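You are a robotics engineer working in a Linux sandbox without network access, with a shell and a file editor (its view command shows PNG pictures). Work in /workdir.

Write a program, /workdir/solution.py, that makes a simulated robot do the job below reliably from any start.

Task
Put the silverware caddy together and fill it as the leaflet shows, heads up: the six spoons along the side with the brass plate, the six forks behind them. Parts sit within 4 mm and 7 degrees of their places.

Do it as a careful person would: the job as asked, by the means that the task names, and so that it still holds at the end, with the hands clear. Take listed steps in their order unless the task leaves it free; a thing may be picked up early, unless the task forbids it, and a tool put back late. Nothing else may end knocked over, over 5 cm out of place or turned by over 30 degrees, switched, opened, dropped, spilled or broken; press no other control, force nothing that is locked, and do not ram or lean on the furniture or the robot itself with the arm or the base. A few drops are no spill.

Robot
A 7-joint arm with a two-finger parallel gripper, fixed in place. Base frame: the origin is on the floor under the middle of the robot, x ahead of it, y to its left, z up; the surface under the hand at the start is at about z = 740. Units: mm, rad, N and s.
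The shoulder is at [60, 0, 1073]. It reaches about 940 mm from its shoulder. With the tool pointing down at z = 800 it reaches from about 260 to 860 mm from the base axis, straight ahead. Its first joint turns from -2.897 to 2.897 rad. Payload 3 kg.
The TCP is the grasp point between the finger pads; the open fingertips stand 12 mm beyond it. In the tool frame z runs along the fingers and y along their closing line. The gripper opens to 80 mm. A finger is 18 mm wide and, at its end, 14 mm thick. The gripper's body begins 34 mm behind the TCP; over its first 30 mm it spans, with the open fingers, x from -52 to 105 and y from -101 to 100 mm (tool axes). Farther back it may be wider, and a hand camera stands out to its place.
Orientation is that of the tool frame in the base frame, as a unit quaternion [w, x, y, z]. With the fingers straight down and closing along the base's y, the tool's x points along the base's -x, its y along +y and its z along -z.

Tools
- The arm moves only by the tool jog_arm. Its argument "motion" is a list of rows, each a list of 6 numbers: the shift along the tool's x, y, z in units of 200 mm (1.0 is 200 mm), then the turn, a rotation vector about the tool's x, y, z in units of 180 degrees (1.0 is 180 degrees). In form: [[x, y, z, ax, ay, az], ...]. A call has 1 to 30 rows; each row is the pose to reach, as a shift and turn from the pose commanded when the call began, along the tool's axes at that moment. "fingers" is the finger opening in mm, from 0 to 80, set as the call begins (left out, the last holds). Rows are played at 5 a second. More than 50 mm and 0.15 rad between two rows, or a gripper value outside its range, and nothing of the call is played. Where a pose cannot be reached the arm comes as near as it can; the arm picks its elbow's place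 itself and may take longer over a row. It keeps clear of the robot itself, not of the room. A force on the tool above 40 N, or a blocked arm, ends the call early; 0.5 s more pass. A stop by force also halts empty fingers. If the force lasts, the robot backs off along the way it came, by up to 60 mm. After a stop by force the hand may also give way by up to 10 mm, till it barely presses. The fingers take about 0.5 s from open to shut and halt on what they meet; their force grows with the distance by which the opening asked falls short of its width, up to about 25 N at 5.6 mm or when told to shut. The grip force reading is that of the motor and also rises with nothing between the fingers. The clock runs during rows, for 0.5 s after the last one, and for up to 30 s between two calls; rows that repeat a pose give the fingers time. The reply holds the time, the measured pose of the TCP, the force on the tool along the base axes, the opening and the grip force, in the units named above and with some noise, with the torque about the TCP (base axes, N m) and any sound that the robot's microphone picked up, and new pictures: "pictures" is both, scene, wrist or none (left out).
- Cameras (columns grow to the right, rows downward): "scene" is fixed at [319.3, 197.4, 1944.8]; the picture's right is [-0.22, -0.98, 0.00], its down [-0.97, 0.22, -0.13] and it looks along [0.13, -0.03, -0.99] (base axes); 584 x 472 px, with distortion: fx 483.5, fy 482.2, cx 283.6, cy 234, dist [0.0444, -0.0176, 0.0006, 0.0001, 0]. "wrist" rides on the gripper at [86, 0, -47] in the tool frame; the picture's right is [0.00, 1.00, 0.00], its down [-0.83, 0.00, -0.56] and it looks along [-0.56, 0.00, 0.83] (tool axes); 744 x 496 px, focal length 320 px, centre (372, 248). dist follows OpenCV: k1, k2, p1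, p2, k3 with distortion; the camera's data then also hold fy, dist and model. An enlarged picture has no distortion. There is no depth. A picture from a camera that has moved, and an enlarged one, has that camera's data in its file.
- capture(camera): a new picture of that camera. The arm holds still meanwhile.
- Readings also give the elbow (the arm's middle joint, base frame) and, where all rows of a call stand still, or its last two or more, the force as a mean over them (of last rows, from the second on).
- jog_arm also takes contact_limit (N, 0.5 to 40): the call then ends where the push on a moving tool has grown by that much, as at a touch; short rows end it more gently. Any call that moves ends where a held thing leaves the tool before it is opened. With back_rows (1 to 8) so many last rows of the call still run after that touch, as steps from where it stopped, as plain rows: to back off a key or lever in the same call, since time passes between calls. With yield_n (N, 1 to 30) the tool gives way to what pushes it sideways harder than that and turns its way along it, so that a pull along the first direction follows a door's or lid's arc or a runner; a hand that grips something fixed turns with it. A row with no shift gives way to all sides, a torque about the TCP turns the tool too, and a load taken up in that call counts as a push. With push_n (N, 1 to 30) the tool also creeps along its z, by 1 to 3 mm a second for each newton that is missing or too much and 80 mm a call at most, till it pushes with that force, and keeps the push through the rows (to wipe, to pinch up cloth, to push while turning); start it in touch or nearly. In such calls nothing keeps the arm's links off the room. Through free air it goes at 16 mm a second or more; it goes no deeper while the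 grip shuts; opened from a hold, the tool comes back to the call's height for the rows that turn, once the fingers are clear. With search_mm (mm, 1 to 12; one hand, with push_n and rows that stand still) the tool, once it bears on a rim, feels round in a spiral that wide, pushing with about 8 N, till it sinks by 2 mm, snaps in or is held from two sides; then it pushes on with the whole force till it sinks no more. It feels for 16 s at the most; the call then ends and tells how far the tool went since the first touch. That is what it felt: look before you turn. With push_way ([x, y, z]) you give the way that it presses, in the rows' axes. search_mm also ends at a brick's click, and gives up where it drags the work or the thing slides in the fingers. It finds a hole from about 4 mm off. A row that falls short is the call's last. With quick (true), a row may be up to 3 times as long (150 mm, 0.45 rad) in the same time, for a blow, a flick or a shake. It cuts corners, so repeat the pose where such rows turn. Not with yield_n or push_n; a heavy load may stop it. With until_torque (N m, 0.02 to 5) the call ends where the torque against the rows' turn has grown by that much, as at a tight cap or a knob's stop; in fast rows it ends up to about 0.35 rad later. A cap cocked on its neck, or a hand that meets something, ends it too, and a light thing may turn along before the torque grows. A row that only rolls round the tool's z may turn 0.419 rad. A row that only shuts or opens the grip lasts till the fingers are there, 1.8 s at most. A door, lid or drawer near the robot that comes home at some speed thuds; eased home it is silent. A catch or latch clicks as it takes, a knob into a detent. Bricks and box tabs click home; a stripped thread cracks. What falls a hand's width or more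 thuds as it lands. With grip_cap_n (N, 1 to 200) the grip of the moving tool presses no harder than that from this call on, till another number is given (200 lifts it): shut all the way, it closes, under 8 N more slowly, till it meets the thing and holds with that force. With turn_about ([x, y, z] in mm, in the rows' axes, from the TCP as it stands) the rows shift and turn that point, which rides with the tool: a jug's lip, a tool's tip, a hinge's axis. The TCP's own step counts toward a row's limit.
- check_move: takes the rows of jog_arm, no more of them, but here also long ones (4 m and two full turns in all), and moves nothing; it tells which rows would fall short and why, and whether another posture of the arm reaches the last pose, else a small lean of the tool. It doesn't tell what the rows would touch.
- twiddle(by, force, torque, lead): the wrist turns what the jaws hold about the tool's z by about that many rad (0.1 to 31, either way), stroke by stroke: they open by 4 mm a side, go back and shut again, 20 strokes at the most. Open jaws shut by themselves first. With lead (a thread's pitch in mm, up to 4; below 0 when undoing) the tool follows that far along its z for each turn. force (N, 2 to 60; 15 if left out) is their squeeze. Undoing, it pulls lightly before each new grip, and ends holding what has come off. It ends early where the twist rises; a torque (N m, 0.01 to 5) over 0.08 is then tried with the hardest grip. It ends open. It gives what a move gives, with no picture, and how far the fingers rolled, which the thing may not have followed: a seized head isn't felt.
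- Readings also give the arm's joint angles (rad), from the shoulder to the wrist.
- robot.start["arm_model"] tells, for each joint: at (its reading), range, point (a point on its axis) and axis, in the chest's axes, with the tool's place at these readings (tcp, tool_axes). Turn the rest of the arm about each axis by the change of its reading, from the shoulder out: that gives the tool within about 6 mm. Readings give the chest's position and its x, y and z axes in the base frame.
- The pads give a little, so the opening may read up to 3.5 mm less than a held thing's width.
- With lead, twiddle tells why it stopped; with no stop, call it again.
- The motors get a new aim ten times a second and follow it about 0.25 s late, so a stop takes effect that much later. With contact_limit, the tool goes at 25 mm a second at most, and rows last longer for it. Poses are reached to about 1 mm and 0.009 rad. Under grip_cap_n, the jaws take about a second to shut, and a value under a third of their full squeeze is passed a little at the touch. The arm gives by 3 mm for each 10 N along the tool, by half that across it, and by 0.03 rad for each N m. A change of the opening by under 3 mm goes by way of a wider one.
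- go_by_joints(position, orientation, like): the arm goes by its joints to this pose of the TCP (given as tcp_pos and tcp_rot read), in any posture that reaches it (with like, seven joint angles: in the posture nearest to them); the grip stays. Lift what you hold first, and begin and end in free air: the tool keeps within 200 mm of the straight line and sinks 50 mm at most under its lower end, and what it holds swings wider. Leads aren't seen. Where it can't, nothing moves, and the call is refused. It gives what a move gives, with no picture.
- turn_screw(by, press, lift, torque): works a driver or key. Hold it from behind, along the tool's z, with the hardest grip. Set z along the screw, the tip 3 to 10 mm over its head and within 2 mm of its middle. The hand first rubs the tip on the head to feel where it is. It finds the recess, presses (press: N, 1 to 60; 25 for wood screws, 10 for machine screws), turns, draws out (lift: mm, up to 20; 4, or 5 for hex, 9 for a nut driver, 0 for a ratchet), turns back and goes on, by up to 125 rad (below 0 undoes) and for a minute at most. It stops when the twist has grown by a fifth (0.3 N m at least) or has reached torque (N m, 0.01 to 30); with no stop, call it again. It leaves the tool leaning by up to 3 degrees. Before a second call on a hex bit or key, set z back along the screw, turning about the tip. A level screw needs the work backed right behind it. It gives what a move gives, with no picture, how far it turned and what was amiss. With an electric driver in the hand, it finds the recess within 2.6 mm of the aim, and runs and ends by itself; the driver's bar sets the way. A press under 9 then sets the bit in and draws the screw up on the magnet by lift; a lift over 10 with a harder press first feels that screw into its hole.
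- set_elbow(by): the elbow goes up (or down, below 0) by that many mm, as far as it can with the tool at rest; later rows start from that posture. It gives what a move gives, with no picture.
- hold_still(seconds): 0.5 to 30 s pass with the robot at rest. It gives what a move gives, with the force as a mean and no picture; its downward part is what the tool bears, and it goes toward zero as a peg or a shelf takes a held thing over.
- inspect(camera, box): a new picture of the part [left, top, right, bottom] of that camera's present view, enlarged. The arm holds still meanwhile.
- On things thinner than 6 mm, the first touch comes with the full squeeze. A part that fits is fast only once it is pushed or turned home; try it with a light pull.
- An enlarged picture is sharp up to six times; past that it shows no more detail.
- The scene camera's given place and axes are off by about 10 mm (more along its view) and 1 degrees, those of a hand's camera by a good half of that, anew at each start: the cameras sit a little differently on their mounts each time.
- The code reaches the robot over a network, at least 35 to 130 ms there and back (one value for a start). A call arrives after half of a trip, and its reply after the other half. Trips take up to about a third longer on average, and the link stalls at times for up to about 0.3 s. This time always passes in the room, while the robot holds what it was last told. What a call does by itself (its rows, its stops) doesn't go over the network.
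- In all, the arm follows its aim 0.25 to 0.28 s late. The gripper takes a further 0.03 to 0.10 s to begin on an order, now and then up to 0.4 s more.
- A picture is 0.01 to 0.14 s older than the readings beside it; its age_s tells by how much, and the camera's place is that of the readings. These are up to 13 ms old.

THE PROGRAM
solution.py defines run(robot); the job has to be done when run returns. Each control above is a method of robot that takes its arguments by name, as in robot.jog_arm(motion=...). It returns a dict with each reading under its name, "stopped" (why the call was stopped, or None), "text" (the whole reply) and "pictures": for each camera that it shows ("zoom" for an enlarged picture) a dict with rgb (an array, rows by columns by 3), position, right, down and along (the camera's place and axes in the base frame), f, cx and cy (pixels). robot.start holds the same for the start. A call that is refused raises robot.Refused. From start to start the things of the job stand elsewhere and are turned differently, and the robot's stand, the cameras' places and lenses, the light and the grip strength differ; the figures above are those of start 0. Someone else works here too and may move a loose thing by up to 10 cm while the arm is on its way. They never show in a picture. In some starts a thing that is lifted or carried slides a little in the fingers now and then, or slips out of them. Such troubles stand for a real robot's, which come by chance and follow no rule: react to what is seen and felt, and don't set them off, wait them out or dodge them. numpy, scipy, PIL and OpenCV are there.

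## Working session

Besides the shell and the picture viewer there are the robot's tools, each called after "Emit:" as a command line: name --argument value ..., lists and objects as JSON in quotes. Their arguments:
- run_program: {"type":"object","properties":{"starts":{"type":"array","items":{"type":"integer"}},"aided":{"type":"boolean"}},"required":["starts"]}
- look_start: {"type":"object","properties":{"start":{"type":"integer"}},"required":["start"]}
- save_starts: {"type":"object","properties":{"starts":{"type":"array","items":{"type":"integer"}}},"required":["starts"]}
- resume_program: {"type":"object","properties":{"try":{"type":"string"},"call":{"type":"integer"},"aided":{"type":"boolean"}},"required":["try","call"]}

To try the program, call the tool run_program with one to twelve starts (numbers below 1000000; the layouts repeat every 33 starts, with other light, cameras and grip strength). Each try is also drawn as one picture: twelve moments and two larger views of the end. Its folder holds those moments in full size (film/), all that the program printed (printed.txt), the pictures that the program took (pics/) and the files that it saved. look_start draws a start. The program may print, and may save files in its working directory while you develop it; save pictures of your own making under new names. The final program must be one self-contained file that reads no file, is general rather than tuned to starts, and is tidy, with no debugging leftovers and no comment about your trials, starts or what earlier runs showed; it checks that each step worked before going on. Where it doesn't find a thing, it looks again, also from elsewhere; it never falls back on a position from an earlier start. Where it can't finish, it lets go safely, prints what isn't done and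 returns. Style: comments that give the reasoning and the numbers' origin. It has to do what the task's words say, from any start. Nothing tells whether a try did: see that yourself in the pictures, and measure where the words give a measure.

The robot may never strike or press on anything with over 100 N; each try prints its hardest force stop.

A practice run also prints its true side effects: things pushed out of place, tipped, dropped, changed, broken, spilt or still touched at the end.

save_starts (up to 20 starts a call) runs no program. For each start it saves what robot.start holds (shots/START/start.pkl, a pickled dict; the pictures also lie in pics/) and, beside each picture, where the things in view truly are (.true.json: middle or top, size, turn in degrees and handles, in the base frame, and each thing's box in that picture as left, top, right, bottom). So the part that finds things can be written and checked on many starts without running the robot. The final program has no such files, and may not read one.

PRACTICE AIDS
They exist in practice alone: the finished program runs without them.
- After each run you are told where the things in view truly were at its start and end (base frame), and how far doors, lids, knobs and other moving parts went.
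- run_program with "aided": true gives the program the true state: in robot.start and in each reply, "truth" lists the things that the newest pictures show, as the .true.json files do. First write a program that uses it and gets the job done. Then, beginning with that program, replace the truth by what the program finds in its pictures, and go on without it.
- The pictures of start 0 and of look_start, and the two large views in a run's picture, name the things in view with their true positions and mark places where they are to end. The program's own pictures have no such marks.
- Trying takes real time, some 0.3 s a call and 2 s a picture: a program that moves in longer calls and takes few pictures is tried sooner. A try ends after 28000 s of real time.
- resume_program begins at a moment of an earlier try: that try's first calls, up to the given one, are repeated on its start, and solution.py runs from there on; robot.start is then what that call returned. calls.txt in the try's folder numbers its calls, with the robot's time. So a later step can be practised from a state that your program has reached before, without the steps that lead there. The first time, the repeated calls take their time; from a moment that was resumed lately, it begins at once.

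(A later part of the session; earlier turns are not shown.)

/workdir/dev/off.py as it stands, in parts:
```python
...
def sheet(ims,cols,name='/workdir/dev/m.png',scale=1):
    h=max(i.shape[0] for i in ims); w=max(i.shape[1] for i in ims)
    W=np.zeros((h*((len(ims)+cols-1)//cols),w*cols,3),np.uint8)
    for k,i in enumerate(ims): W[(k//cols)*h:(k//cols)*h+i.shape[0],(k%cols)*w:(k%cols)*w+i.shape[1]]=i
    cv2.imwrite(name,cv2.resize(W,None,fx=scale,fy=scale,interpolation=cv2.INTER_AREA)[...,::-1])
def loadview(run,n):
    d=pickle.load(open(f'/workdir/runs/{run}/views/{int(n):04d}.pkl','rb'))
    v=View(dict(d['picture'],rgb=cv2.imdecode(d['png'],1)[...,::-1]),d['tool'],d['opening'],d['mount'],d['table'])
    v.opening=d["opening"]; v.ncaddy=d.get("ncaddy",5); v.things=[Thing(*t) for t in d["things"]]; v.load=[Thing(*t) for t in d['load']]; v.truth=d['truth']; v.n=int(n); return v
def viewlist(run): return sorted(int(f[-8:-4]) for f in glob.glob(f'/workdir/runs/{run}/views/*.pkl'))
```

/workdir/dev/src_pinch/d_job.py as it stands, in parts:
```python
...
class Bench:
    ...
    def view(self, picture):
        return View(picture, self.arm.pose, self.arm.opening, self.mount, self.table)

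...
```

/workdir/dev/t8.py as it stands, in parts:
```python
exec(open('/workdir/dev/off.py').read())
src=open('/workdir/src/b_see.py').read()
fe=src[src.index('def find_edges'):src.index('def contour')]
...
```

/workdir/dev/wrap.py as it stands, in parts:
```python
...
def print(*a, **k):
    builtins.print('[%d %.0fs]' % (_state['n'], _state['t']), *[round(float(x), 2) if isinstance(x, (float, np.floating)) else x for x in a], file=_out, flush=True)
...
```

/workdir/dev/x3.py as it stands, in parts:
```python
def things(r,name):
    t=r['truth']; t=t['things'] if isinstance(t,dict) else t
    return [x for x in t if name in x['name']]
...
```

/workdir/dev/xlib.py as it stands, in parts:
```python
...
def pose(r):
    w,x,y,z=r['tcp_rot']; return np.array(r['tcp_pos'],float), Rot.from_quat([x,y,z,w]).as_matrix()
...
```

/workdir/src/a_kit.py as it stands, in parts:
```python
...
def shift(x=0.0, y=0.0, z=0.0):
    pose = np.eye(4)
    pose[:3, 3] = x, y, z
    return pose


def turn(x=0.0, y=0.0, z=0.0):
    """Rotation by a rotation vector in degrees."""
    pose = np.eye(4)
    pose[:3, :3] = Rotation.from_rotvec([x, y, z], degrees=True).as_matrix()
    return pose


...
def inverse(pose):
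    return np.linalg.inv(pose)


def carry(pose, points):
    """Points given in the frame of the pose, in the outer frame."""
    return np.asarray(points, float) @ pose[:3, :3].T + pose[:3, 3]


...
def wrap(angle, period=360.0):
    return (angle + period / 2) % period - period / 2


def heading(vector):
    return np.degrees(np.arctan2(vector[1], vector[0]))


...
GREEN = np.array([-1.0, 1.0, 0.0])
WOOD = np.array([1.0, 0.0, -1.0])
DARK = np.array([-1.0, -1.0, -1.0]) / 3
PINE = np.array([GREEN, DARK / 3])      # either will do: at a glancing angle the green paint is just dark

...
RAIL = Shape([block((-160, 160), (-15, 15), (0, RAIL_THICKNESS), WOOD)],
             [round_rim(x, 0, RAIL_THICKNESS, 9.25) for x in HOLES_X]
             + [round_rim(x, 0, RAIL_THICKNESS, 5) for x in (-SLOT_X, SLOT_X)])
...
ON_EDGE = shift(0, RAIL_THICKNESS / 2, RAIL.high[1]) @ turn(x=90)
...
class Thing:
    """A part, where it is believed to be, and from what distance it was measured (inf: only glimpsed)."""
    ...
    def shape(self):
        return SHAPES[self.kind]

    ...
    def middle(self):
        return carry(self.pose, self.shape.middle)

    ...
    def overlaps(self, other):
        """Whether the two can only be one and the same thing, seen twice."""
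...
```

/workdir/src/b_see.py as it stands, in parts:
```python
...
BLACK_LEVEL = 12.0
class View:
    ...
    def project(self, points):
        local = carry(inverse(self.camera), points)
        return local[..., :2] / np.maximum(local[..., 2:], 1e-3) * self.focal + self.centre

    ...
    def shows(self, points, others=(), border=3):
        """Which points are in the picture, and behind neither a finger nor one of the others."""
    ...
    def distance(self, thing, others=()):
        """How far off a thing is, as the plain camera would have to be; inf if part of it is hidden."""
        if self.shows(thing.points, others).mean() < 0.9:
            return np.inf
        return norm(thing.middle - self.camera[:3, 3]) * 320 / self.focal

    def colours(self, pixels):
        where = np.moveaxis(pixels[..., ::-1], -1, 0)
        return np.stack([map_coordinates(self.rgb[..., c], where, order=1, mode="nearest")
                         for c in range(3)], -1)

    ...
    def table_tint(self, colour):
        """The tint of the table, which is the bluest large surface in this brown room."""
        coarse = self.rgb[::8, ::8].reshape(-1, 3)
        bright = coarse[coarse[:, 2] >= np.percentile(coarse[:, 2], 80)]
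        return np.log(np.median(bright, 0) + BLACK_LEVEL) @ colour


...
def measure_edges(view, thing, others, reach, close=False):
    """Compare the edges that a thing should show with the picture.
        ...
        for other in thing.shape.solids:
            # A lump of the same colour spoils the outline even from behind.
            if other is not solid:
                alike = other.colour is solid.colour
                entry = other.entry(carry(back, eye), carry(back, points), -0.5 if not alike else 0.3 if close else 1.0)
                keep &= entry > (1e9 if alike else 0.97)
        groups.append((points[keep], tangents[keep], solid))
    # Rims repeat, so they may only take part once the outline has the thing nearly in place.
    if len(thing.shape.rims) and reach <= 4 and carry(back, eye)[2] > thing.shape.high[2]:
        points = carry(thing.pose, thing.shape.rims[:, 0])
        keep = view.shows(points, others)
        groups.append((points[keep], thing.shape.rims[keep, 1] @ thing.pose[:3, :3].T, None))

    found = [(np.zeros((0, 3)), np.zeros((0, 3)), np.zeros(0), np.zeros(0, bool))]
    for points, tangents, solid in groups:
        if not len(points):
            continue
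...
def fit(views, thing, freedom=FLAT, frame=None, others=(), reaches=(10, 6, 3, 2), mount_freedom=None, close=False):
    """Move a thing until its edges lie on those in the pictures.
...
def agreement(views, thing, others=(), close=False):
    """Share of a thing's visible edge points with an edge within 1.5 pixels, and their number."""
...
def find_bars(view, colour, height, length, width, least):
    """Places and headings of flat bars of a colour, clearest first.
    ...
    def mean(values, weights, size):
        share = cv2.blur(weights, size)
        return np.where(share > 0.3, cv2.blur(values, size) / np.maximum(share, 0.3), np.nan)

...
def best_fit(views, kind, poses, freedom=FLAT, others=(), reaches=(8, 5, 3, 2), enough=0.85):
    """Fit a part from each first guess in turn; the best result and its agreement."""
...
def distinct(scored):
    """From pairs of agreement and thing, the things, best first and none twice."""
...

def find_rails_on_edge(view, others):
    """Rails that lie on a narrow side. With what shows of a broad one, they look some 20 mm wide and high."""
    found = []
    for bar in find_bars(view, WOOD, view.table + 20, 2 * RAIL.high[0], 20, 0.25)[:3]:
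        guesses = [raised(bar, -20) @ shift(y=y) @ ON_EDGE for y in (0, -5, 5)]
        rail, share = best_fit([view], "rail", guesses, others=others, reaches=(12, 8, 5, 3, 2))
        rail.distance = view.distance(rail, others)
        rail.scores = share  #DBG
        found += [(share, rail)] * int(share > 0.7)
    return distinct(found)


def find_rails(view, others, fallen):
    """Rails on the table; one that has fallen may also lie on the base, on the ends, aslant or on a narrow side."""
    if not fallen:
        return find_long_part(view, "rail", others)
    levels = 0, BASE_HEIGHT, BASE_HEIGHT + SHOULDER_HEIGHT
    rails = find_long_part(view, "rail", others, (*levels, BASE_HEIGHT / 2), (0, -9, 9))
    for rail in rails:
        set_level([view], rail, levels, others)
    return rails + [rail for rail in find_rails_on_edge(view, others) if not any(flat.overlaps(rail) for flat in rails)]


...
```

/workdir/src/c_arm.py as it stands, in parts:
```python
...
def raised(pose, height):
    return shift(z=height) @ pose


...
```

```bash
cd /workdir; sed -n 260,540p src/f_job.py; cat dev/wrap.py dev/main.py dev/x10.py dev/f7.py dev/off.py
```

```text
    # ------------------------------------------------------------ cutlery

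    def staging(self, seat, grip):
        """How well a level hand can stand a part on this seat, and the part's pose on the base for that.

        Turning the part on its seat chooses the side from which the hand comes.
        """
        def merit(seat):
            goal = self.base.pose @ seat @ grip
            room = self.room([raised(goal, height) for height in (10, 50, SOCKET_TO_RAIL + 15)], 24)
            return min(room, 8) + min(self.arm.offline(goal), 350) / 50

        seat = max((seat @ turn(z=angle) for angle in range(0, 360, 8)), key=merit)
        return merit(seat), seat

    def choose_holes(self):
        """Choose the corner hole that suits a level hand best; of equals, the nearest.

        A hole of the forks is filled before the spoons' turn comes, so these then get one of their own.
        """
        def merit(hole):
            radius = self.arm.radius(carry(self.base.pose, seat_of(hole)[:3, 3]))
            return self.staging(seat_of(hole), handle_grip(90))[0] - radius / 100

        def slack(hole):
            pose = self.base.pose @ over_the_end(hole) @ NECK_GRIP
            return self.arm.slack(pose) if self.arm.reaches(pose) else -np.inf

        corners = [hole for hole in HOLES if abs(hole[1]) == max(HOLES_X)]
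        best = max(corners, key=merit)
        own = ranked([hole for hole in corners if hole[0] == "spoon"], slack)
        self.holes = {"fork": best, "spoon": own[0] if own and best[0] == "fork" else best}
        if self.holes["spoon"][0] == "fork":
            print("The spoons' row is too far for a level hand, so the last fork has to follow the spoons.")

    def behind_forks(self, kind):
        """Whether pieces of this kind have to be stood up behind the full row of forks."""
        return self.holes[kind] != self.holes["fork"]

    def lifting_grip(self, piece, but=None):
        """The grip with which a lying piece can be stood up, or None if it lies out of reach for that.

        The fingers have to stay above the rail, so they go on the top of the
        handle, or on the neck if the hand also has to stay above an end. The
        camera has to end up on top, so it is over the head.
        """
        grips = [handle_grip(along, lean=lean) for along, lean in ((90, 10), (90, 0), (85, 0))]
        for grip in [NECK_GRIP] if self.behind_forks(piece.kind) else grips:
            pose = piece.pose @ grip
            if self.room([pose, raised(pose, 40)], 24, but or piece) > 1:
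                return grip
        return None

    def spots(self, piece):
        """Where on cleared table the piece could lie and be taken up properly; the least change first."""
        spots = []
        for old in self.vacated:
            along = heading(old.pose[:3, 0 if old.kind == "rail" else 2])
            for way in (along, along + 180):
                end = np.append(old.middle[:2], self.table + HANDLE_RADIUS) - 95 * direction(way)
                spots.append(Thing(piece.kind, lying_pose(end, way)))
        outline, points = np.array([[piece.shape.low, piece.shape.high]]), self.obstacles(piece)
        spots = [spot for spot in spots
                 if gap(outline, spot.pose, points) > 10 and self.lifting_grip(spot, piece) is not None]
        # Last come those at which the last joint is near its end.
        return sorted(spots, key=lambda spot: (
            self.arm.swivel(spot.pose @ handle_grip(90)) > 205,
            norm(spot.middle - piece.middle) + angle_between(spot.pose[:3, 2], piece.pose[:3, 2])))

    def bring_near(self, piece):
        """Lay a piece down on a place that has been cleared, where the hand can take it up properly.

        The hand reaches farther when it leans outward and takes the handle
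        near its end. If the piece lies across that way, the hand comes askew,
        and the fingers turn the piece as they shut. Toward the camera it can
        lean by 20 degrees before that nears the table, away from it by 40.
        """
        def merit(option):
            along, yaw, lean, skew = option
            pose = askew(piece.pose @ handle_grip(along, yaw, lean), skew)
            room = self.room([pose, raised(pose, 40)], 24 + 0.65 * abs(skew), piece, slack=3.0)
            ease = 2 * min(room, 2.5) + min(self.arm.slack(pose), 12) / 4
            doubt = abs(lean) / 30 + abs(skew) / 25 + 2 * self.tried.count((yaw, lean))
            return -np.inf if room < 0 else ease + along / 60 - doubt

        spots = self.spots(piece)
        options = itertools.product((80, 50, 20, 10), (0, 180), (0, 10, 20, -15, -30, -40), (0, -20, 20, -40, 40))
        for (along, yaw, lean, skew), spot in itertools.product(ranked(options, merit), spots):
            goal = spot.pose @ handle_grip(along, yaw, lean)
            if self.room([goal, raised(goal, 40)], 24, piece) > 2:
                break
        else:
            raise Trouble(f"the {piece.kind} cannot be brought within reach")
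        self.tried.append((yaw, lean))
        print("bring near", piece.middle, "to", spot.middle, along, yaw, lean, skew)  #DBG
        self.grasp(piece, handle_grip(along, yaw, lean), 24 + 0.65 * abs(skew), 2 * HANDLE_RADIUS, skew)
        self.arm.move(raised(self.arm.aim, 25), stride=10.0)
        return self.find_again(self.set_down(spot.pose))

    def stand_up(self, place):
        """Take a lying piece by its handle and stand it in the hole that serves for this."""
        kind = place[0]
        piece = self.fetch(place, lambda thing: self.lifting_grip(thing) is None)
        grip = self.lifting_grip(piece)
        if grip is None:
            piece = self.bring_near(piece)
            grip = self.lifting_grip(piece)
        if grip is None:
            raise Trouble(f"there is no room for the hand at the {kind}")
        # The fingers stop so high over the socket's floor as to be 5 mm clear
        # of tree or rail. By then the handle's end is well inside the socket.
        if self.behind_forks(kind):
            seat, width, stop = over_the_end(self.holes[kind]), NECK_WIDTH, 124
        else:
            seat, width, stop = self.staging(seat_of(self.holes[kind]), grip)[1], 2 * HANDLE_RADIUS, 93
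        print("stand", kind, piece.middle, grip[:3, 3], heading(seat[:3, 0]))  #DBG
        self.arm.raise_elbow()
        self.grasp(piece, grip, 24, width)
        self.vacated.append(piece)
        self.arm.move(raised(self.arm.aim, 25), stride=10.0)
        self.insert(seat, SOCKET_TO_RAIL, lambda: max(stop - carry(inverse(self.held.pose), [0, 0, 6])[2], 1),
                    -70 * (self.base.pose @ seat)[:3, 1])
        self.staged = kind, seat
        self.release(40)

    def examine_staged(self):
        """See the kind and the turn of the piece that was stood up; one that has fallen may have lain face down."""
        piece = self.caddy()[-1]
        point = carry(piece.pose, [0, 0, 130])
        views = [self.look_at(point, 150.0, self.arm.bearing(point) + turned, 38, 12) for turned in (-40, 40)]
        if {shows_handle(view, piece.pose, self.caddy()) for view in views} - {None} == {False}:
            self.staged = None
            raise Trouble(f"the {piece.kind} does not stand in its hole")
        kind, angle = identify(views, piece, self.caddy()[:-1])
        self.staged = kind, self.staged[1] @ turn(z=angle)
        return self.caddy()[-1]

    def move_over(self):
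        """Take the piece that was stood up by its head, and set it in its place facing the brass."""
        arm, piece = self.arm, self.examine_staged()
        place = next((place for place in self.to_do() if place[0] == piece.kind), None)
        if place is None:
            raise Trouble(f"there is no place left for a {piece.kind}")
        seat = seat_of(place)
        if self.behind_forks(piece.kind) and place == self.holes[piece.kind]:
            # The last spoon faces along its row, where its neighbour leaves a finger
            # no room. So the fingers come 38 degrees off the row and turn it as they shut.
            facing = wrap(heading(self.staged[1][:3, 0]), 180)
            piece.pose = askew(piece.pose, np.clip(facing, -52, 52) - facing)

        def merit(grip):
            swivels = [arm.swivel(pose @ grip) for pose in (piece.pose, self.base.pose @ seat)]
            return -abs(swivels - np.mean(arm.SWIVEL)).max()

        grip = max(head_grips(piece.kind), key=merit)
        self.grasp(piece, grip, 34, HEAD_THICKNESS[piece.kind] + 2)
        print("pinch", merit(grip), arm.reading["contact_force"], arm.reading["torque"], np.degrees(arm.reading["joint angles"]).round())  #DBG
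        self.staged = None
        arm.move(raised(arm.aim, SOCKET_TO_RAIL + 22), stride=8.0)
        self.lower_into(seat)
        self.fitted.append(place)
        self.release(45, 14)
        self.take_stock([place])
        if place not in self.fitted:
            raise Trouble(f"the {piece.kind} is not to be seen in its place")

    def lower_into(self, seat):
        """Lower a piece that hangs by its head, measuring it midway between two holes on the row's empty side."""
        side = np.sign(self.holes[self.held.kind][1])
        self.insert(seat, SOCKET_TO_RAIL, lambda: 1.0, 22 * side * self.base.pose[:3, 0])

    # ------------------------------------------------------------ the whole

    def to_do(self):
        """The places that lack their part, in the order in which they get it.

        Each row is filled toward the hole where its pieces are stood up, so
        that the hand finds that corner free for as long as it needs it.
        """
        places = [place for place in PLACES if place not in self.fitted]
        if self.holes and all(place[0] in CUTLERY for place in places):
            places.sort(key=lambda place: (place == self.holes["spoon"], place[0] != "fork",
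                                           -abs(place[1] - self.holes[place[0]][1])))
        return places

    def step(self):
        """Do the next thing that the state of the caddy calls for."""
        place = self.to_do()[0]
        if self.base is None:
            self.calibrate()
        elif place[0] == "end":
            if not self.fitted:
                self.draw_near()
            self.fit_end(place)
        elif place[0] == "rail":
            self.fit_rail(place)
        elif not self.holes:
            self.choose_holes()
        elif self.staged:
            self.move_over()
        else:
            self.stand_up(place)

    def empty_hand(self):
        """Put whatever is still held back where it was taken from, and draw the hand back."""
        arm = self.arm
        arm.play([arm.aim] * 2)
        if self.held and arm.opening < EMPTY:
            self.fallen += self.in_hand()
        if not self.held or arm.opening < EMPTY:
            self.release(40)
        elif self.held.kind in CUTLERY and self.taken.stands:
            seat = inverse(self.base.pose) @ self.taken.pose
            self.lower_into(seat)
            self.staged = self.held.kind, seat
            self.release(45, 14)
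        else:
            arm.move(self.within_reach(raised(arm.aim, 25)), stride=8.0)
            self.set_down(self.taken.pose)

    def recover(self):
        """After any trouble, get back to an empty hand and a true idea of the caddy."""
        known = len(self.fallen)
        self.empty_hand()
        self.rest()
        if self.base:
            self.check_base()
        # A piece that slips may fall into a hole; anything else comes down about under the hand.
        if self.holes and not self.staged:
            self.take_stock([hole for hole in HOLES if hole not in self.fitted])
        if not self.staged:
            for thing in self.fallen[known:]:
                self.find_again(Thing(thing.kind, raised(thing.pose, self.table + 30 - thing.middle[2])))

    def work(self):
        """Take step after step; a step that fails is tried afresh, till eight in a row have failed."""
        failures, troubled = 0, False
        while self.to_do() and failures < 8:
            done = len(self.fitted)
            try:
                if troubled:
                    self.recover()
                troubled = False
                self.step()
            except self.mishaps as trouble:
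                print(f"Trouble: {trouble}.")
                self.debug_trouble()  #DBG
                failures, troubled = failures + 1, True
            if len(self.fitted) > done:
                failures, self.tried = 0, []
                self.debug_fitted()  #DBG

    def leave(self):
        """Let go of anything still held, take a last look at the caddy and draw the hand back."""
        try:
            if self.to_do():
                self.empty_hand()
            if self.holes:
                self.take_stock(HOLES)
            self.rest()
        except self.mishaps as trouble:
            print(f"Trouble: {trouble}.")
            # A part that cannot be put back is lowered till it bears, so that it does not fall.
            if self.held:
                self.arm.play(between(self.arm.aim, raised(self.arm.aim, self.table - self.arm.aim[2, 3]), 4.0),
                              contact_limit=3.0)
            self.arm.play([self.arm.aim] * 3, fingers=float(min(self.arm.opening + 12, 80)))
            self.arm.play(between(self.arm.aim, self.within_reach(self.arm.aim @ shift(z=-80)), 15.0))


def run(robot):
    job = Job(robot)
    job.work()
    job.leave()
    for kind, x, y in job.to_do():
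        print(f"Not done: the {kind} at x = {x:.0f}, y = {y:.0f} on the base.")
    if not job.to_do():
        print("The caddy is built and filled.")


# ======== dev wrapper ========
import pickle, builtins, os, traceback, time as _time
np.set_printoptions(precision=2, suppress=True, linewidth=200)
_out = open('out.txt', 'w'); _state = {'n': 0, 't': 0}
def print(*a, **k):
    builtins.print('[%d %.0fs]' % (_state['n'], _state['t']), *[round(float(x), 2) if isinstance(x, (float, np.floating)) else x for x in a], file=_out, flush=True)
class Proxy:
    def __init__(s, robot): s._r = robot; s.start = robot.start; s.Refused = robot.Refused; s.log = open('calls.log', 'w'); s.truth = None
    def __getattr__(s, name):
        f = getattr(s._r, name)
        def call(**kw):
            job = _state.get('job'); spy = job is not None and _state.get('spy') and job.held and name == 'jog_arm' and 'fingers' not in kw and len(kw['motion']) > 2
            if spy: kw['pictures'] = 'wrist'
            r = f(**kw); _state['n'] += 1; _state['t'] = r.get('time', _state['t'])
            if 'truth' in r: s.truth = r['truth']
            builtins.print(_state['n'], name, len(kw.get('motion', [])), {k: v for k, v in kw.items() if k != 'motion'}, '->', r.get('time'), r.get('tcp_pos'), r.get('tcp_rot'), 'F', r.get('mean force', r.get('contact_force')), 'T', r.get('torque'), 'w', r.get('width'), r.get('grip_force'), 'J', np.degrees(r.get('joint angles', [])).round(), (r.get('stopped') or '')[:70], {k: v for k, v in r.items() if k not in _KNOWN} or '', file=s.log, flush=True)
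            if spy and 'truth' in r:
                w, x, y, z = r['tcp_rot']; T = shift(*r['tcp_pos']); T[:3, :3] = Rotation.from_quat([x, y, z, w]).as_matrix(); t = Thing(job.held.kind, T @ job.held.pose)
                L = sorted(truth_near(s, t.kind, t.middle, 300), key=lambda e: norm(e[1] - t.middle))
                if L: print('   spy', t.kind, 'off', (T[:3, :3].T @ (L[0][1] - t.middle)).round(0), 'tilt', L[0][3], round(angle_between(t.pose[:3, 2], UP)), 'yaw', L[0][2], round(heading(t.pose[:3, 0])), 'w', r['width'])
            return r
        return call
_KNOWN={'stopped','text','time','tcp_pos','tcp_rot','contact_force','mean force','torque','width','grip_force','joint angles','elbow',"joints allow a turn about the tool's z of",'chest position','chest axes','pictures','truth'}
_view = Bench.last_view
def _logged_view(self):
    v = _view(self); picture = self.arm.reading['pictures']['wrist']
    os.makedirs('views', exist_ok=True)
    pickle.dump(dict(picture={k: picture[k] for k in ('f', 'cx', 'cy')}, png=cv2.imencode('.png', np.asarray(picture['rgb'])[..., ::-1])[1], tool=v.tool, opening=self.arm.opening, mount=self.mount, table=self.table, ncaddy=len(self.caddy()),
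                     things=[(t.kind, t.pose) for t in self.things()], load=[(t.kind, t.pose) for t in ([Thing(self.held.kind, self.arm.pose @ self.held.pose)] if self.held else [])], truth=self.arm.robot.truth), open('views/%04d.pkl' % _state['n'], 'wb'))
    return v
Bench.last_view = _logged_view
def _pack(x):
    if isinstance(x, Thing): return ('THING', dict(x.__dict__))
    if isinstance(x, list): return [_pack(y) for y in x]
    return x
def _unpack(x):
    if isinstance(x, tuple) and x and isinstance(x[0], str) and x[0] == 'THING':
        t = Thing.__new__(Thing); t.__dict__.update(x[1]); return t
    if isinstance(x, list): return [_unpack(y) for y in x]
    return x
def checkpoint(job):
    os.makedirs('state', exist_ok=True)
    d = {k: _pack(v) for k, v in job.__dict__.items() if k != 'arm'}
    pickle.dump((d, job.arm.aim, job.arm.shoulder, _state['n'], job.arm.robot.start['pictures']['wrist']), open('state/%04d.pkl' % _state['n'], 'wb')); print('checkpoint')
def restore(cls, robot, path):
    d, aim, shoulder, n, pic = pickle.load(open(path, 'rb'))
    robot.start = dict(robot.start); robot.start.setdefault('arm_model', {'point': [0, [60, 0, 0]]}); robot.start['pictures'] = {'wrist': pic}
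    job = cls(robot); job.__dict__.update({k: _unpack(v) for k, v in d.items()}); job.arm.aim = aim; job.arm.shoulder = shoulder; _state['n'] = n
    return job
def truth_near(robot, name, point, radius=120):
    t = robot.truth or []; t = t['things'] if isinstance(t, dict) else t
    return [(x['name'].split()[-1], x['centre'], x['yaw'], x['tilt']) for x in t if name in x['name'] and norm(np.array(x['centre']) - point) < radius]
def _trouble(self):
    try:
        self.arm.play([self.arm.aim], picture=True); self.last_view()
        k = self.held.kind if self.held else self.to_do()[0][0]
        print('   truth', truth_near(self.arm.robot, k, self.arm.pose[:3, 3], 250), 'tcp', self.arm.pose[:3, 3])
    except Exception: print(traceback.format_exc())
def _fitted(self):
    t = self.caddy()[-1]
    print('FITTED', self.fitted[-1], truth_near(self.arm.robot, t.kind, t.middle, 25), t.middle, heading(self.base.pose[:3, 0]), 'real %.0f cpu %.0f' % (_time.time() - _t0, _time.process_time()))
Job.debug_trouble = _trouble; Job.debug_fitted = _fitted
_run = run; _Job = Job
def run(robot):
    global _t0, Job; _t0 = _time.time()
    robot = Proxy(robot); b = _Job(robot); _state.update(job=b, spy='truth' in robot.start); Job = lambda r: b
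    try:
        _run(robot)
        builtins.print('left:', b.to_do(), 't', _state['t'])
    except Exception: print(traceback.format_exc()); builtins.print('EXC')
import random
_run = run; _Job = Job
def run(robot):
    """test only: forks are skipped (taken as fitted), spoons get the neck or the collar grip"""
    global _t0, Job; _t0 = _time.time(); rng = random.Random()
    robot = Proxy(robot); b = _Job(robot); _state.update(job=b, spy=False); Job = lambda r: b
    choose, stand, examine = b.choose_holes, b.stand_up, b.examine_staged
    def choose_holes():
        choose(); b.fitted += [p for p in HOLES if p[0] == 'fork']; print('holes', b.holes)
    def stand_up(place):
        global NECK_GRIP, NECK_WIDTH
        neck = rng.random() < 0.6
        NECK_GRIP, NECK_WIDTH = (handle_grip(119.7, lean=10), 5.8) if neck else (handle_grip(96, lean=10), 15.0)
        print('VARIANT', 'neck' if neck else 'collar'); stand(place)
        b.arm.play([b.arm.aim], picture=True); b.last_view(); t = b.caddy()[-1]
        print('STAGED', [(np.array(c) - t.middle, y, k) for _, c, y, k in truth_near(robot, 'spoon', t.middle, 35)], heading(t.pose[:3, 0]))
    def examine_staged():
        t = examine(); print('EXAMINED', t.kind, heading(b.staged[1][:3, 0]), heading(t.pose[:3, 0])); return t
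    b.choose_holes, b.stand_up, b.examine_staged = choose_holes, stand_up, examine_staged
    try:
        _run(robot)
    except Exception: print(traceback.format_exc()); builtins.print('EXC')
__name__='x'
exec(open('/workdir/dev/off.py').read())
ims=[]
for n in (83,85,86,94,96,103):
    v=loadview('049_start56',n); F=shift(533,301,v.table)@turn(z=43); T=Thing('rail',F@ON_EDGE); o=v.things[:v.ncaddy]
    for w,h in ((12,30),(16,25),(20,20),(30,15)):
        bars=find_bars(v,WOOD,v.table+h,320,w,0.15)[:3]
        print(n,w,[(carry(inverse(F),b[:3,3])[:2].round().tolist(),round(heading(b[:3,0])-43)) for b in bars])
    ims.append(draw(v,[T],label=str(n)))
sheet(ims,2)
# offline helpers: loads the source parts into one namespace
import glob,pickle,sys,time
import numpy as np
for f in sorted(glob.glob('/workdir/src/*.py')): exec(compile(open(f).read(),f,'exec'))
np.set_printoptions(precision=2,suppress=True,linewidth=170)
def tpose(r):
    w,x,y,z=r['tcp_rot']; T=shift(*r['tcp_pos']); T[:3,:3]=Rotation.from_quat([x,y,z,w]).as_matrix(); return T
def loadlog(run): return pickle.load(open(f'/workdir/runs/{run}/log.pkl','rb'))
def wviews(L,mount=None): return [View(r['pictures']['wrist'],tpose(r),r['width'],NOMINAL_MOUNT if mount is None else mount,740) for r in L if 'tcp_pos' in r and 'wrist' in r.get('pictures',{})]
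def alltruth(L):
    d={}
    for r in L:
        t=r.get('truth',[]); t=t['things'] if isinstance(t,dict) else t
        for x in t: d[(x['name'],tuple(x['centre']))]=x
    return list(d.values())
def draw(view,things,scale=1,label=None):
    im=cv2.resize(np.clip(view.rgb,0,255).astype(np.uint8),None,fx=scale,fy=scale,interpolation=cv2.INTER_CUBIC)
    for t in things:
        P=[contour(view,s,t.pose)[0] for s in t.shape.solids]+[carry(t.pose,t.shape.rims[:,0])]
        col={'fork':(0,255,255),'spoon':(255,0,255)}.get(t.kind,(255,255,0))
        for p in view.project(np.vstack(P)):
            if abs(p).max()<3000: cv2.circle(im,tuple(int(round(v*16)) for v in (p+.5)*scale-.5),8,col,-1,cv2.LINE_AA,4)
    if label: cv2.putText(im,label,(4,14),0,.5,(0,255,0),1)
    return im
def sheet(ims,cols,name='/workdir/dev/m.png',scale=1):
    h=max(i.shape[0] for i in ims); w=max(i.shape[1] for i in ims)
    W=np.zeros((h*((len(ims)+cols-1)//cols),w*cols,3),np.uint8)
    for k,i in enumerate(ims): W[(k//cols)*h:(k//cols)*h+i.shape[0],(k%cols)*w:(k%cols)*w+i.shape[1]]=i
    cv2.imwrite(name,cv2.resize(W,None,fx=scale,fy=scale,interpolation=cv2.INTER_AREA)[...,::-1])
def loadview(run,n):
    d=pickle.load(open(f'/workdir/runs/{run}/views/{int(n):04d}.pkl','rb'))
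    v=View(dict(d['picture'],rgb=cv2.imdecode(d['png'],1)[...,::-1]),d['tool'],d['opening'],d['mount'],d['table'])
    v.opening=d["opening"]; v.ncaddy=d.get("ncaddy",5); v.things=[Thing(*t) for t in d["things"]]; v.load=[Thing(*t) for t in d['load']]; v.truth=d['truth']; v.n=int(n); return v
def viewlist(run): return sorted(int(f[-8:-4]) for f in glob.glob(f'/workdir/runs/{run}/views/*.pkl'))
```

```bash
cd /workdir; cat dev/f6.py; cat > dev/f8.py <<'EOF'
__name__='x'
exec(open('/workdir/dev/off.py').read())
run='049_start56'
print(viewlist(run))
for n in [k for k in viewlist(run) if k>=76]:
    v=loadview(run,n); F=shift(533,301,v.table)@turn(z=43); T=Thing('rail',F@ON_EDGE); o=v.things[:v.ncaddy]
    vis=v.shows(T.points,o).mean()
    if vis<0.3: continue
    out=[]
    for name,c in (('gb',np.array([0,1.,-1])),('mix',np.array([-.3,1.5,-1.2])),('wood',WOOD)):
        bars=find_bars(v,c,v.table+25,320,16,0.12)[:4]
        out.append((name,[(carry(inverse(F),b[:3,3])[:2].round().astype(int).tolist(),round(wrap(heading(b[:3,0])-43,180))) for b in bars]))
    print(n,round(vis,2))
    for x in out: print('    ',*x)
EOF
python3 dev/f8.py
```

```text
__name__='x'
exec(open('/workdir/dev/off.py').read())
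for run,ns in (('049_start56',[n for n in viewlist('049_start56') if 75<n<125]),('049_start11',viewlist('049_start11')[6:34]),('049_start20',viewlist('049_start20')[6:34])):
  for n in ns:
    v=loadview(run,n); t0=time.time(); R=find_rails_on_edge(v,v.things[:v.ncaddy])
    T=Thing('rail',shift(533,301,v.table)@turn(z=43)@ON_EDGE)
    if R or run[-2:]=='56': print(run,n,'%.1fs'%(time.time()-t0),'vis %.2f'%v.shows(T.points,v.things[:v.ncaddy]).mean(),'true fit %.2f %d'%fit([v],T,others=v.things[:v.ncaddy],reaches=(3,2)),[(r.middle.round(1),round(heading(r.pose[:3,0])%180,1),round(r.scores,2),round(min(r.distance,999))) for r in R])
[1, 2, 3, 4, 5, 6, 7, 8, 9, 14, 15, 16, 17, 25, 26, 34, 37, 38, 39, 45, 46, 53, 54, 55, 60, 66, 67, 68, 76, 82, 83, 84, 85, 86, 87, 93, 94, 95, 96, 97, 99, 100, 101, 102, 103, 104, 110, 111, 112, 113, 114, 116, 117, 118, 119, 120, 121, 127, 128, 129, 130, 131, 133, 134, 135, 136, 137, 138, 144, 145, 146, 147, 148, 150, 151, 152, 153, 154, 155, 161, 162, 163, 164, 165, 167, 168, 169, 170, 171, 172, 178, 179, 180, 181, 182, 184, 185, 186, 187, 188, 189]
76 0.75
     gb [([25, 0], 0), ([184, 70], 11)]
     mix [([25, 0], 0), ([184, 70], 11), ([182, 85], 15), ([221, 277], 29)]
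     wood [([25, 0], 0), ([-145, -169], 0), ([-135, -132], 6), ([-14, -213], -61)]
83 0.91
     gb [([-193, -4], 2), ([-208, 14], -7), ([274, 279], 85), ([106, -411], 88)]
     mix [([-193, -4], 2), ([19, 43], 2), ([106, -411], 88), ([21, 18], 11)]
     wood [([-212, -218], 0), ([-207, -313], 2), ([-210, -135], 4), ([-224, -78], 0)]
84 0.9
     gb [([1, 1], 0), ([-209, -13], 6), ([273, 279], 85), ([108, -411], 88)]
     mix [([1, 1], 0), ([18, 42], 2), ([108, -411], 88), ([169, 432], 38)]
     wood [([-209, -131], 2), ([-201, -176], 2), ([-213, -219], 0), ([-204, -270], 4)]
85 1.0
     gb [([2, 0], 0), ([1, 19], 9), ([269, 276], 85), ([-243, 19], -9)]
     mix [([2, 0], 0), ([1, 19], 9), ([123, -410], 90), ([173, 428], 36)]
     wood [([129, -300], 88), ([-236, -78], 0), ([2, 0], 0), ([-210, -137], 4)]
86 0.91
     gb [([0, -1], 0), ([268, 283], 88), ([-207, 14], -7), ([-211, -17], 9)]
     mix [([0, -1], 0), ([20, 33], 13), ([107, -410], 88), ([159, 441], 42)]
     wood [([-186, -178], 2), ([-192, -138], 4), ([-156, -266], 2), ([-160, -220], 0)]
87 0.91
     gb [([0, -1], 0), ([315, 293], 88), ([-211, -17], 9), ([272, 280], 85)]
     mix [([0, -1], 0), ([20, 33], 13), ([106, -410], 88), ([161, 442], 42)]
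     wood [([-186, -178], 2), ([-193, -138], 4), ([-156, -266], 2), ([-164, -221], 0)]
94 0.69
     gb [([2, 4], 0), ([-189, 182], -2), ([81, 152], 85)]
     mix [([179, -17], -20), ([2, 4], 0), ([186, -46], -43), ([81, 152], 85)]
     wood [([-233, -71], 0), ([-209, -128], 4), ([-232, -56], -7), ([-231, 465], 6)]
96 0.78
     gb [([120, -513], 90), ([0, -4], 2), ([92, 185], 70)]
     mix [([120, -513], 90), ([0, -4], 2), ([92, 185], 70)]
     wood [([-208, -141], 4), ([-210, -224], 0), ([-200, -186], 4), ([-204, -270], 2)]
101 0.46
     gb [([-1, 3], -2), ([297, 360], 85), ([278, 362], -86), ([261, 278], 85)]
     mix [([278, 362], -86), ([-1, 3], -2), ([-21, 56], -7), ([297, 360], 85)]
     wood [([297, 360], 85), ([261, 362], 88), ([278, 362], -86), ([-1, 3], -2)]
103 0.8
     gb [([-2, -1], 0), ([184, 75], 13), ([98, 190], 88)]
     mix [([-2, -1], 0), ([184, 75], 13), ([98, 190], 88)]
     wood [([-4, -3], 0), ([-240, -85], 2), ([-214, -138], 4), ([21, -307], 2)]
104 0.8
     gb [([-2, -1], 0), ([184, 75], 13), ([99, 189], 88)]
     mix [([-2, -1], 0), ([184, 75], 13), ([99, 189], 88)]
     wood [([-4, -2], 0), ([-240, -85], 2), ([-214, -134], 2), ([21, -254], 4)]
111 0.69
     gb [([2, 1], -2), ([-189, 185], -2)]
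     mix [([179, -17], -20), ([2, 1], -2), ([325, 418], 70), ([-189, 185], -2)]
     wood [([-211, -123], 2), ([-233, -70], 0), ([-208, -137], 9), ([-230, 470], 4)]
113 0.78
     gb [([1, -2], 0), ([117, -507], 88)]
     mix [([1, -2], 0), ([117, -507], 88), ([93, 184], 70)]
     wood [([-211, -223], 0), ([-206, -140], 4), ([-200, -180], 2), ([-203, -274], 4)]
118 0.46
     gb [([297, 358], 85), ([1, 0], 0), ([283, 363], -88), ([261, 279], 85)]
     mix [([297, 358], 85), ([1, 4], -2), ([283, 363], -88), ([-22, 50], -5)]
     wood [([297, 358], 85), ([262, 360], 88), ([283, 363], -88), ([1, 0], 0)]
120 0.82
     gb [([-2, -1], 0), ([183, 76], 13), ([165, 13], 6)]
     mix [([183, 76], 13), ([-2, -1], 0), ([165, 13], 6), ([97, 191], 88)]
     wood [([-2, -1], 0), ([-241, -81], 0), ([-213, -138], 4), ([-207, -178], 2)]
121 0.82
     gb [([-2, -2], 0), ([183, 76], 13), ([164, 12], 6)]
     mix [([183, 76], 13), ([-2, -2], 0), ([164, 12], 6), ([97, 191], 88)]
     wood [([-242, -81], 0), ([-2, -2], 0), ([-214, -138], 4), ([22, -255], 4)]
128 0.69
     gb [([2, 2], -2), ([81, 153], 85)]
     mix [([2, 2], -2), ([178, -21], -23), ([187, -45], -43), ([198, 379], 15)]
     wood [([-208, -124], 2), ([-233, -66], -2), ([-234, -81], 4), ([-209, -138], 9)]
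130 0.79
     gb [([117, -521], -88), ([0, -3], 2)]
     mix [([117, -521], -88), ([0, -3], 2), ([92, 183], 70)]
     wood [([-211, -222], 0), ([-209, -136], 2), ([-201, -181], 2), ([-204, -269], 2)]
135 0.47
     gb [([-2, 0], 0), ([283, 362], -88), ([260, 277], 85)]
     mix [([-2, 0], 0), ([276, 362], -86), ([90, 329], 4), ([-22, 56], -7)]
     wood [([262, 360], 88), ([296, 359], 85), ([-2, 0], 0), ([278, 360], -86)]
137 0.8
     gb [([-3, -2], 0), ([185, 75], 13), ([159, 11], 6), ([100, 189], 88)]
     mix [([185, 75], 13), ([-3, -2], 0), ([100, 189], 88), ([159, 11], 6)]
     wood [([-3, -2], 0), ([-240, -75], -2), ([22, -260], 2), ([-78, -414], 83)]
138 0.8
     gb [([-3, -2], 0), ([185, 75], 13), ([159, 11], 6), ([100, 189], 88)]
     mix [([185, 75], 13), ([-3, -2], 0), ([100, 192], 88), ([159, 11], 6)]
     wood [([-3, -2], 0), ([-240, -75], -2), ([-78, -414], 83), ([22, -260], 2)]
145 0.69
     gb [([1, 3], 0), ([329, 418], 67), ([82, 153], 88)]
     mix [([178, -19], -20), ([1, 3], 0), ([326, 422], 70), ([195, 378], 15)]
     wood [([-209, -132], 6), ([-224, -71], 0), ([-239, 436], 0), ([-231, 475], 2)]
147 0.78
     gb [([1, -3], 2), ([117, -508], 90)]
     mix [([1, -3], 2), ([117, -508], 90), ([91, 185], 70)]
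     wood [([-210, -222], 0), ([-208, -136], 2), ([-200, -181], 2), ([-203, -279], 6)]
152 0.46
     gb [([295, 359], 85), ([-1, 4], -2), ([281, 364], -88), ([261, 279], 85)]
     mix [([295, 359], 85), ([-1, 4], -2), ([278, 363], -86), ([-22, 52], -5)]
     wood [([295, 359], 85), ([260, 361], 88), ([1, 0], 0), ([281, 364], -88)]
154 0.79
     gb [([-2, -1], 0), ([185, 75], 13), ([99, 190], 88)]
     mix [([-2, -1], 0), ([185, 75], 13), ([99, 190], 88), ([156, 14], 6)]
     wood [([-241, -80], 0), ([-3, -2], 0), ([16, -217], 2), ([22, -307], 2)]
155 0.79
     gb [([-2, -1], 0), ([185, 75], 13), ([99, 190], 88)]
     mix [([-2, -1], 0), ([185, 75], 13), ([99, 190], 88)]
     wood [([-241, -80], 0), ([-3, -2], 0), ([-78, -414], 83), ([-207, -174], 0)]
162 0.69
     gb [([3, 1], -2), ([81, 152], 85)]
     mix [([180, -17], -20), ([3, 1], -2), ([324, 419], 70), ([81, 152], 85)]
     wood [([-233, -71], 0), ([-210, -130], 4), ([-239, 442], -2), ([-230, 465], 6)]
164 0.77
     gb [([121, -502], 90), ([1, -4], 2)]
     mix [([121, -502], 90), ([1, -4], 2), ([92, 184], 70), ([176, 103], 22)]
     wood [([-211, -228], 2), ([-207, -140], 4), ([-199, -182], 2), ([-203, -273], 4)]
169 0.48
     gb [([-1, 0], 0), ([279, 361], -86), ([261, 277], 85)]
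     mix [([-1, 0], 0), ([279, 361], -86), ([91, 330], 6), ([222, -405], -81)]
     wood [([-1, 0], 0), ([284, 362], -88), ([298, 358], 85), ([261, 362], 88)]
171 0.81
     gb [([-3, -1], 0), ([184, 75], 13), ([160, 13], 6), ([99, 189], 88)]
     mix [([-3, -1], 0), ([184, 75], 13), ([99, 189], 88), ([160, 13], 6)]
     wood [([-1, -2], 0), ([-239, -80], 0), ([-207, -179], 2), ([-213, -139], 4)]
172 0.81
     gb [([-3, -1], 0), ([184, 75], 13), ([99, 189], 88), ([160, 13], 6)]
     mix [([-3, -1], 0), ([184, 75], 13), ([99, 189], 88), ([160, 13], 6)]
     wood [([-1, -2], 0), ([-207, -179], 2), ([-241, -75], -2), ([-213, -139], 4)]
179 0.69
     gb [([0, 1], -2)]
     mix [([177, -17], -20), ([2, 3], -2), ([196, 378], 15), ([187, -48], -43)]
     wood [([-235, -70], 0), ([-210, -124], 2), ([-229, 468], 4), ([-236, -85], 6)]
181 0.77
     gb [([120, -498], 90), ([1, -3], 2)]
     mix [([120, -498], 90), ([1, -3], 2), ([91, 185], 70)]
     wood [([-208, -139], 4), ([-210, -222], 0), ([-200, -181], 2), ([-202, -273], 4)]
186 0.46
     gb [([0, 0], 0), ([296, 358], 85), ([278, 362], -86), ([262, 278], 85)]
     mix [([0, 0], 0), ([296, 358], 85), ([278, 362], -86), ([90, 328], 6)]
     wood [([296, 358], 85), ([0, 0], 0), ([281, 362], -88), ([260, 360], 88)]
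188 0.81
     gb [([-3, -2], 0), ([184, 77], 13), ([160, 11], 6), ([98, 189], 88)]
     mix [([184, 77], 13), ([-3, -2], 0), ([98, 189], 88), ([160, 11], 6)]
     wood [([-3, -2], 0), ([-241, -80], 0), ([15, -218], 2), ([-214, -139], 4)]
189 0.81
     gb [([-3, -2], 0), ([186, 76], 13), ([160, 12], 6), ([97, 189], 88)]
     mix [([186, 76], 13), ([-3, -2], 0), ([97, 189], 88), ([160, 12], 6)]
     wood [([-3, -2], 0), ([-241, -80], 0), ([-215, -139], 4), ([15, -218], 2)]
```

```bash
cd /workdir; python3 - <<'EOF'
import re
p='src/a_kit.py'; s=open(p).read()
s=s.replace("WOOD = np.array([1.0, 0.0, -1.0])\n","WOOD = np.array([1.0, 0.0, -1.0])\nYELLOW = np.array([0.0, 1.0, -1.0])     # wood, but not red paint\n")
open(p,'w').write(s)
p='src/b_see.py'; s=open(p).read()
s=s.replace("if len(thing.shape.rims) and reach <= 4 and carry(back, eye)[2] > thing.shape.high[2]:","if len(thing.shape.rims) and reach <= 4 and thing.stands:")
old=s[s.index("def find_rails_on_edge"):s.index("def find_rails(view")]
new='''def find_rails_on_edge(view, others):
    """Rails that lie on a narrow side. With what shows of a broad one, they look some 16 mm wide and 25 high."""
    found = []
    for bar in find_bars(view, YELLOW, view.table + 25, 2 * RAIL.high[0], 16, 0.12)[:3]:
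        guesses = [raised(bar, -25) @ shift(y=y) @ ON_EDGE for y in (0, -5, 5)]
        rail, share = best_fit([view], "rail", guesses, others=others, reaches=(12, 8, 5, 3, 2))
        rail.distance = view.distance(rail, others)
        rail.scores = share  #DBG
        found += [(share, rail)] * int(share > 0.7)
    return distinct(found)


'''
s=s.replace(old,new); open(p,'w').write(s)
EOF
cat > dev/f6.py <<'EOF'
__name__='x'
exec(open('/workdir/dev/off.py').read())
run=sys.argv[1]; lo,hi=int(sys.argv[2]),int(sys.argv[3])
for n in [n for n in viewlist(run) if lo<n<hi]:
    v=loadview(run,n)
    if v.load or not v.ncaddy: continue
    o=v.things[:v.ncaddy]; t0=time.time(); R=find_rails_on_edge(v,o)
    flats=[t for t in v.things if t.kind=='rail']
    def yel(r):
        P=carry(r.pose,[[x,15,6] for x in range(-155,156,5)]); k=v.shows(P,o)
        c=np.log(v.colours(v.project(P[k]))+BLACK_LEVEL)@YELLOW-v.table_tint(YELLOW)
        return (np.percentile(c,[10,50]).round(2).tolist(),round(k.mean(),2)) if k.any() else None
    if R: print(run,n,'%.1fs'%(time.time()-t0),[(r.middle.round(0),round(heading(r.pose[:3,0])%180,1),round(float(r.scores),2),round(min(r.distance,999)),yel(r),'FLAT'*any(f.overlaps(r) for f in flats)) for r in R])
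EOF
nproc; python3 dev/f6.py 049_start56 76 125 > dev/out/f6a.txt & for s in 22 23 24 25 26 27 28; do ls runs/046_start$s/views 2>/dev/null | wc -l; done; ls runs | sed 's/_.*//' | uniq -c | tail; wait; cat dev/out/f6a.txt
```

```text
2
0
0
0
0
0
0
0
      6 039
      8 040
      6 041
     12 042
      4 043
      4 044
     10 045
     11 046
      8 048
      6 049
049_start56 82 1.0s [(array([478., 861., 755.]), np.float64(113.7), 0.73, 999, ([0.13, 0.3], np.float64(0.29)), '')]
049_start56 83 1.3s [(array([380., 158., 755.]), np.float64(43.0), 0.94, 999, ([0.45, 0.57], np.float64(0.3)), '')]
049_start56 84 1.1s [(array([533., 300., 755.]), np.float64(42.9), 0.99, 371, ([0.32, 0.46], np.float64(0.97)), '')]
049_start56 85 1.0s [(array([535., 301., 755.]), np.float64(42.9), 0.99, 477, ([0.31, 0.34], np.float64(1.0)), '')]
049_start56 86 1.3s [(array([390., 167., 755.]), np.float64(43.1), 0.84, 999, ([0.42, 0.54], np.float64(0.35)), '')]
049_start56 87 1.0s [(array([533., 300., 755.]), np.float64(43.1), 0.82, 376, ([0.31, 0.35], np.float64(0.97)), '')]
049_start56 93 1.0s [(array([534., 300., 755.]), np.float64(43.3), 0.98, 999, ([0.34, 0.36], np.float64(0.24)), ''), (array([477., 861., 755.]), np.float64(113.9), 0.71, 999, ([0.15, 0.29], np.float64(0.29)), '')]
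049_start56 94 1.2s [(array([534., 301., 755.]), np.float64(43.1), 1.0, 999, ([0.36, 0.39], np.float64(0.71)), '')]
049_start56 101 1.1s [(array([533., 300., 755.]), np.float64(43.0), 0.91, 999, ([0.2, 0.21], np.float64(0.44)), '')]
049_start56 110 1.2s [(array([533., 300., 755.]), np.float64(43.2), 1.0, 999, ([0.35, 0.36], np.float64(0.25)), '')]
049_start56 111 1.0s [(array([533., 301., 755.]), np.float64(43.1), 1.0, 999, ([0.36, 0.4], np.float64(0.71)), '')]
049_start56 118 1.4s [(array([533., 300., 755.]), np.float64(42.8), 0.91, 999, ([0.19, 0.21], np.float64(0.44)), '')]
```

```bash
cd /workdir; cat > dev/f7.py <<'EOF'
__name__='x'
exec(open('/workdir/dev/off.py').read())
ims=[]
for n in (83,86,96,103):
    v=loadview('049_start56',n); F=shift(533,301,v.table)@turn(z=43); T=Thing('rail',F@ON_EDGE); o=v.things[:v.ncaddy]
    print(n,agreement([v],T,o),fit([v],T,others=o,reaches=(3,2)),T.middle, fit([v],T,others=o,reaches=(12,8,5,3,2)),T.middle)
    im=np.clip(v.rgb,0,255).astype(np.uint8).copy()
    P,_,off,f=measure_edges(v,T,o,2.5)
    for p,a,b in zip(v.project(P),off,f):
        if not(b and abs(a)<1.5): cv2.circle(im,tuple(p.round().astype(int)),1,(255,0,255),-1)
    ims.append(im)
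sheet(ims,2)
EOF
python3 dev/f7.py
```

```text
83 (np.float64(0.9457013574660633), 221) (np.float64(0.9773755656108597), 221) [533.01 300.04 755.3 ] (np.float64(0.9773755656108597), 221) [533.01 300.04 755.3 ]
86 (np.float64(0.9594594594594594), 222) (np.float64(0.8378378378378378), 222) [532.68 299.93 755.3 ] (np.float64(0.8333333333333334), 222) [532.68 299.94 755.3 ]
96 (np.float64(0.6473684210526316), 190) (np.float64(0.5789473684210527), 190) [532.7  299.61 755.3 ] (np.float64(0.5789473684210527), 190) [532.7 299.6 755.3]
103 (np.float64(0.6923076923076923), 195) (np.float64(0.6205128205128205), 195) [533.27 300.66 755.3 ] (np.float64(0.6256410256410256), 195) [533.27 300.67 755.3 ]
```

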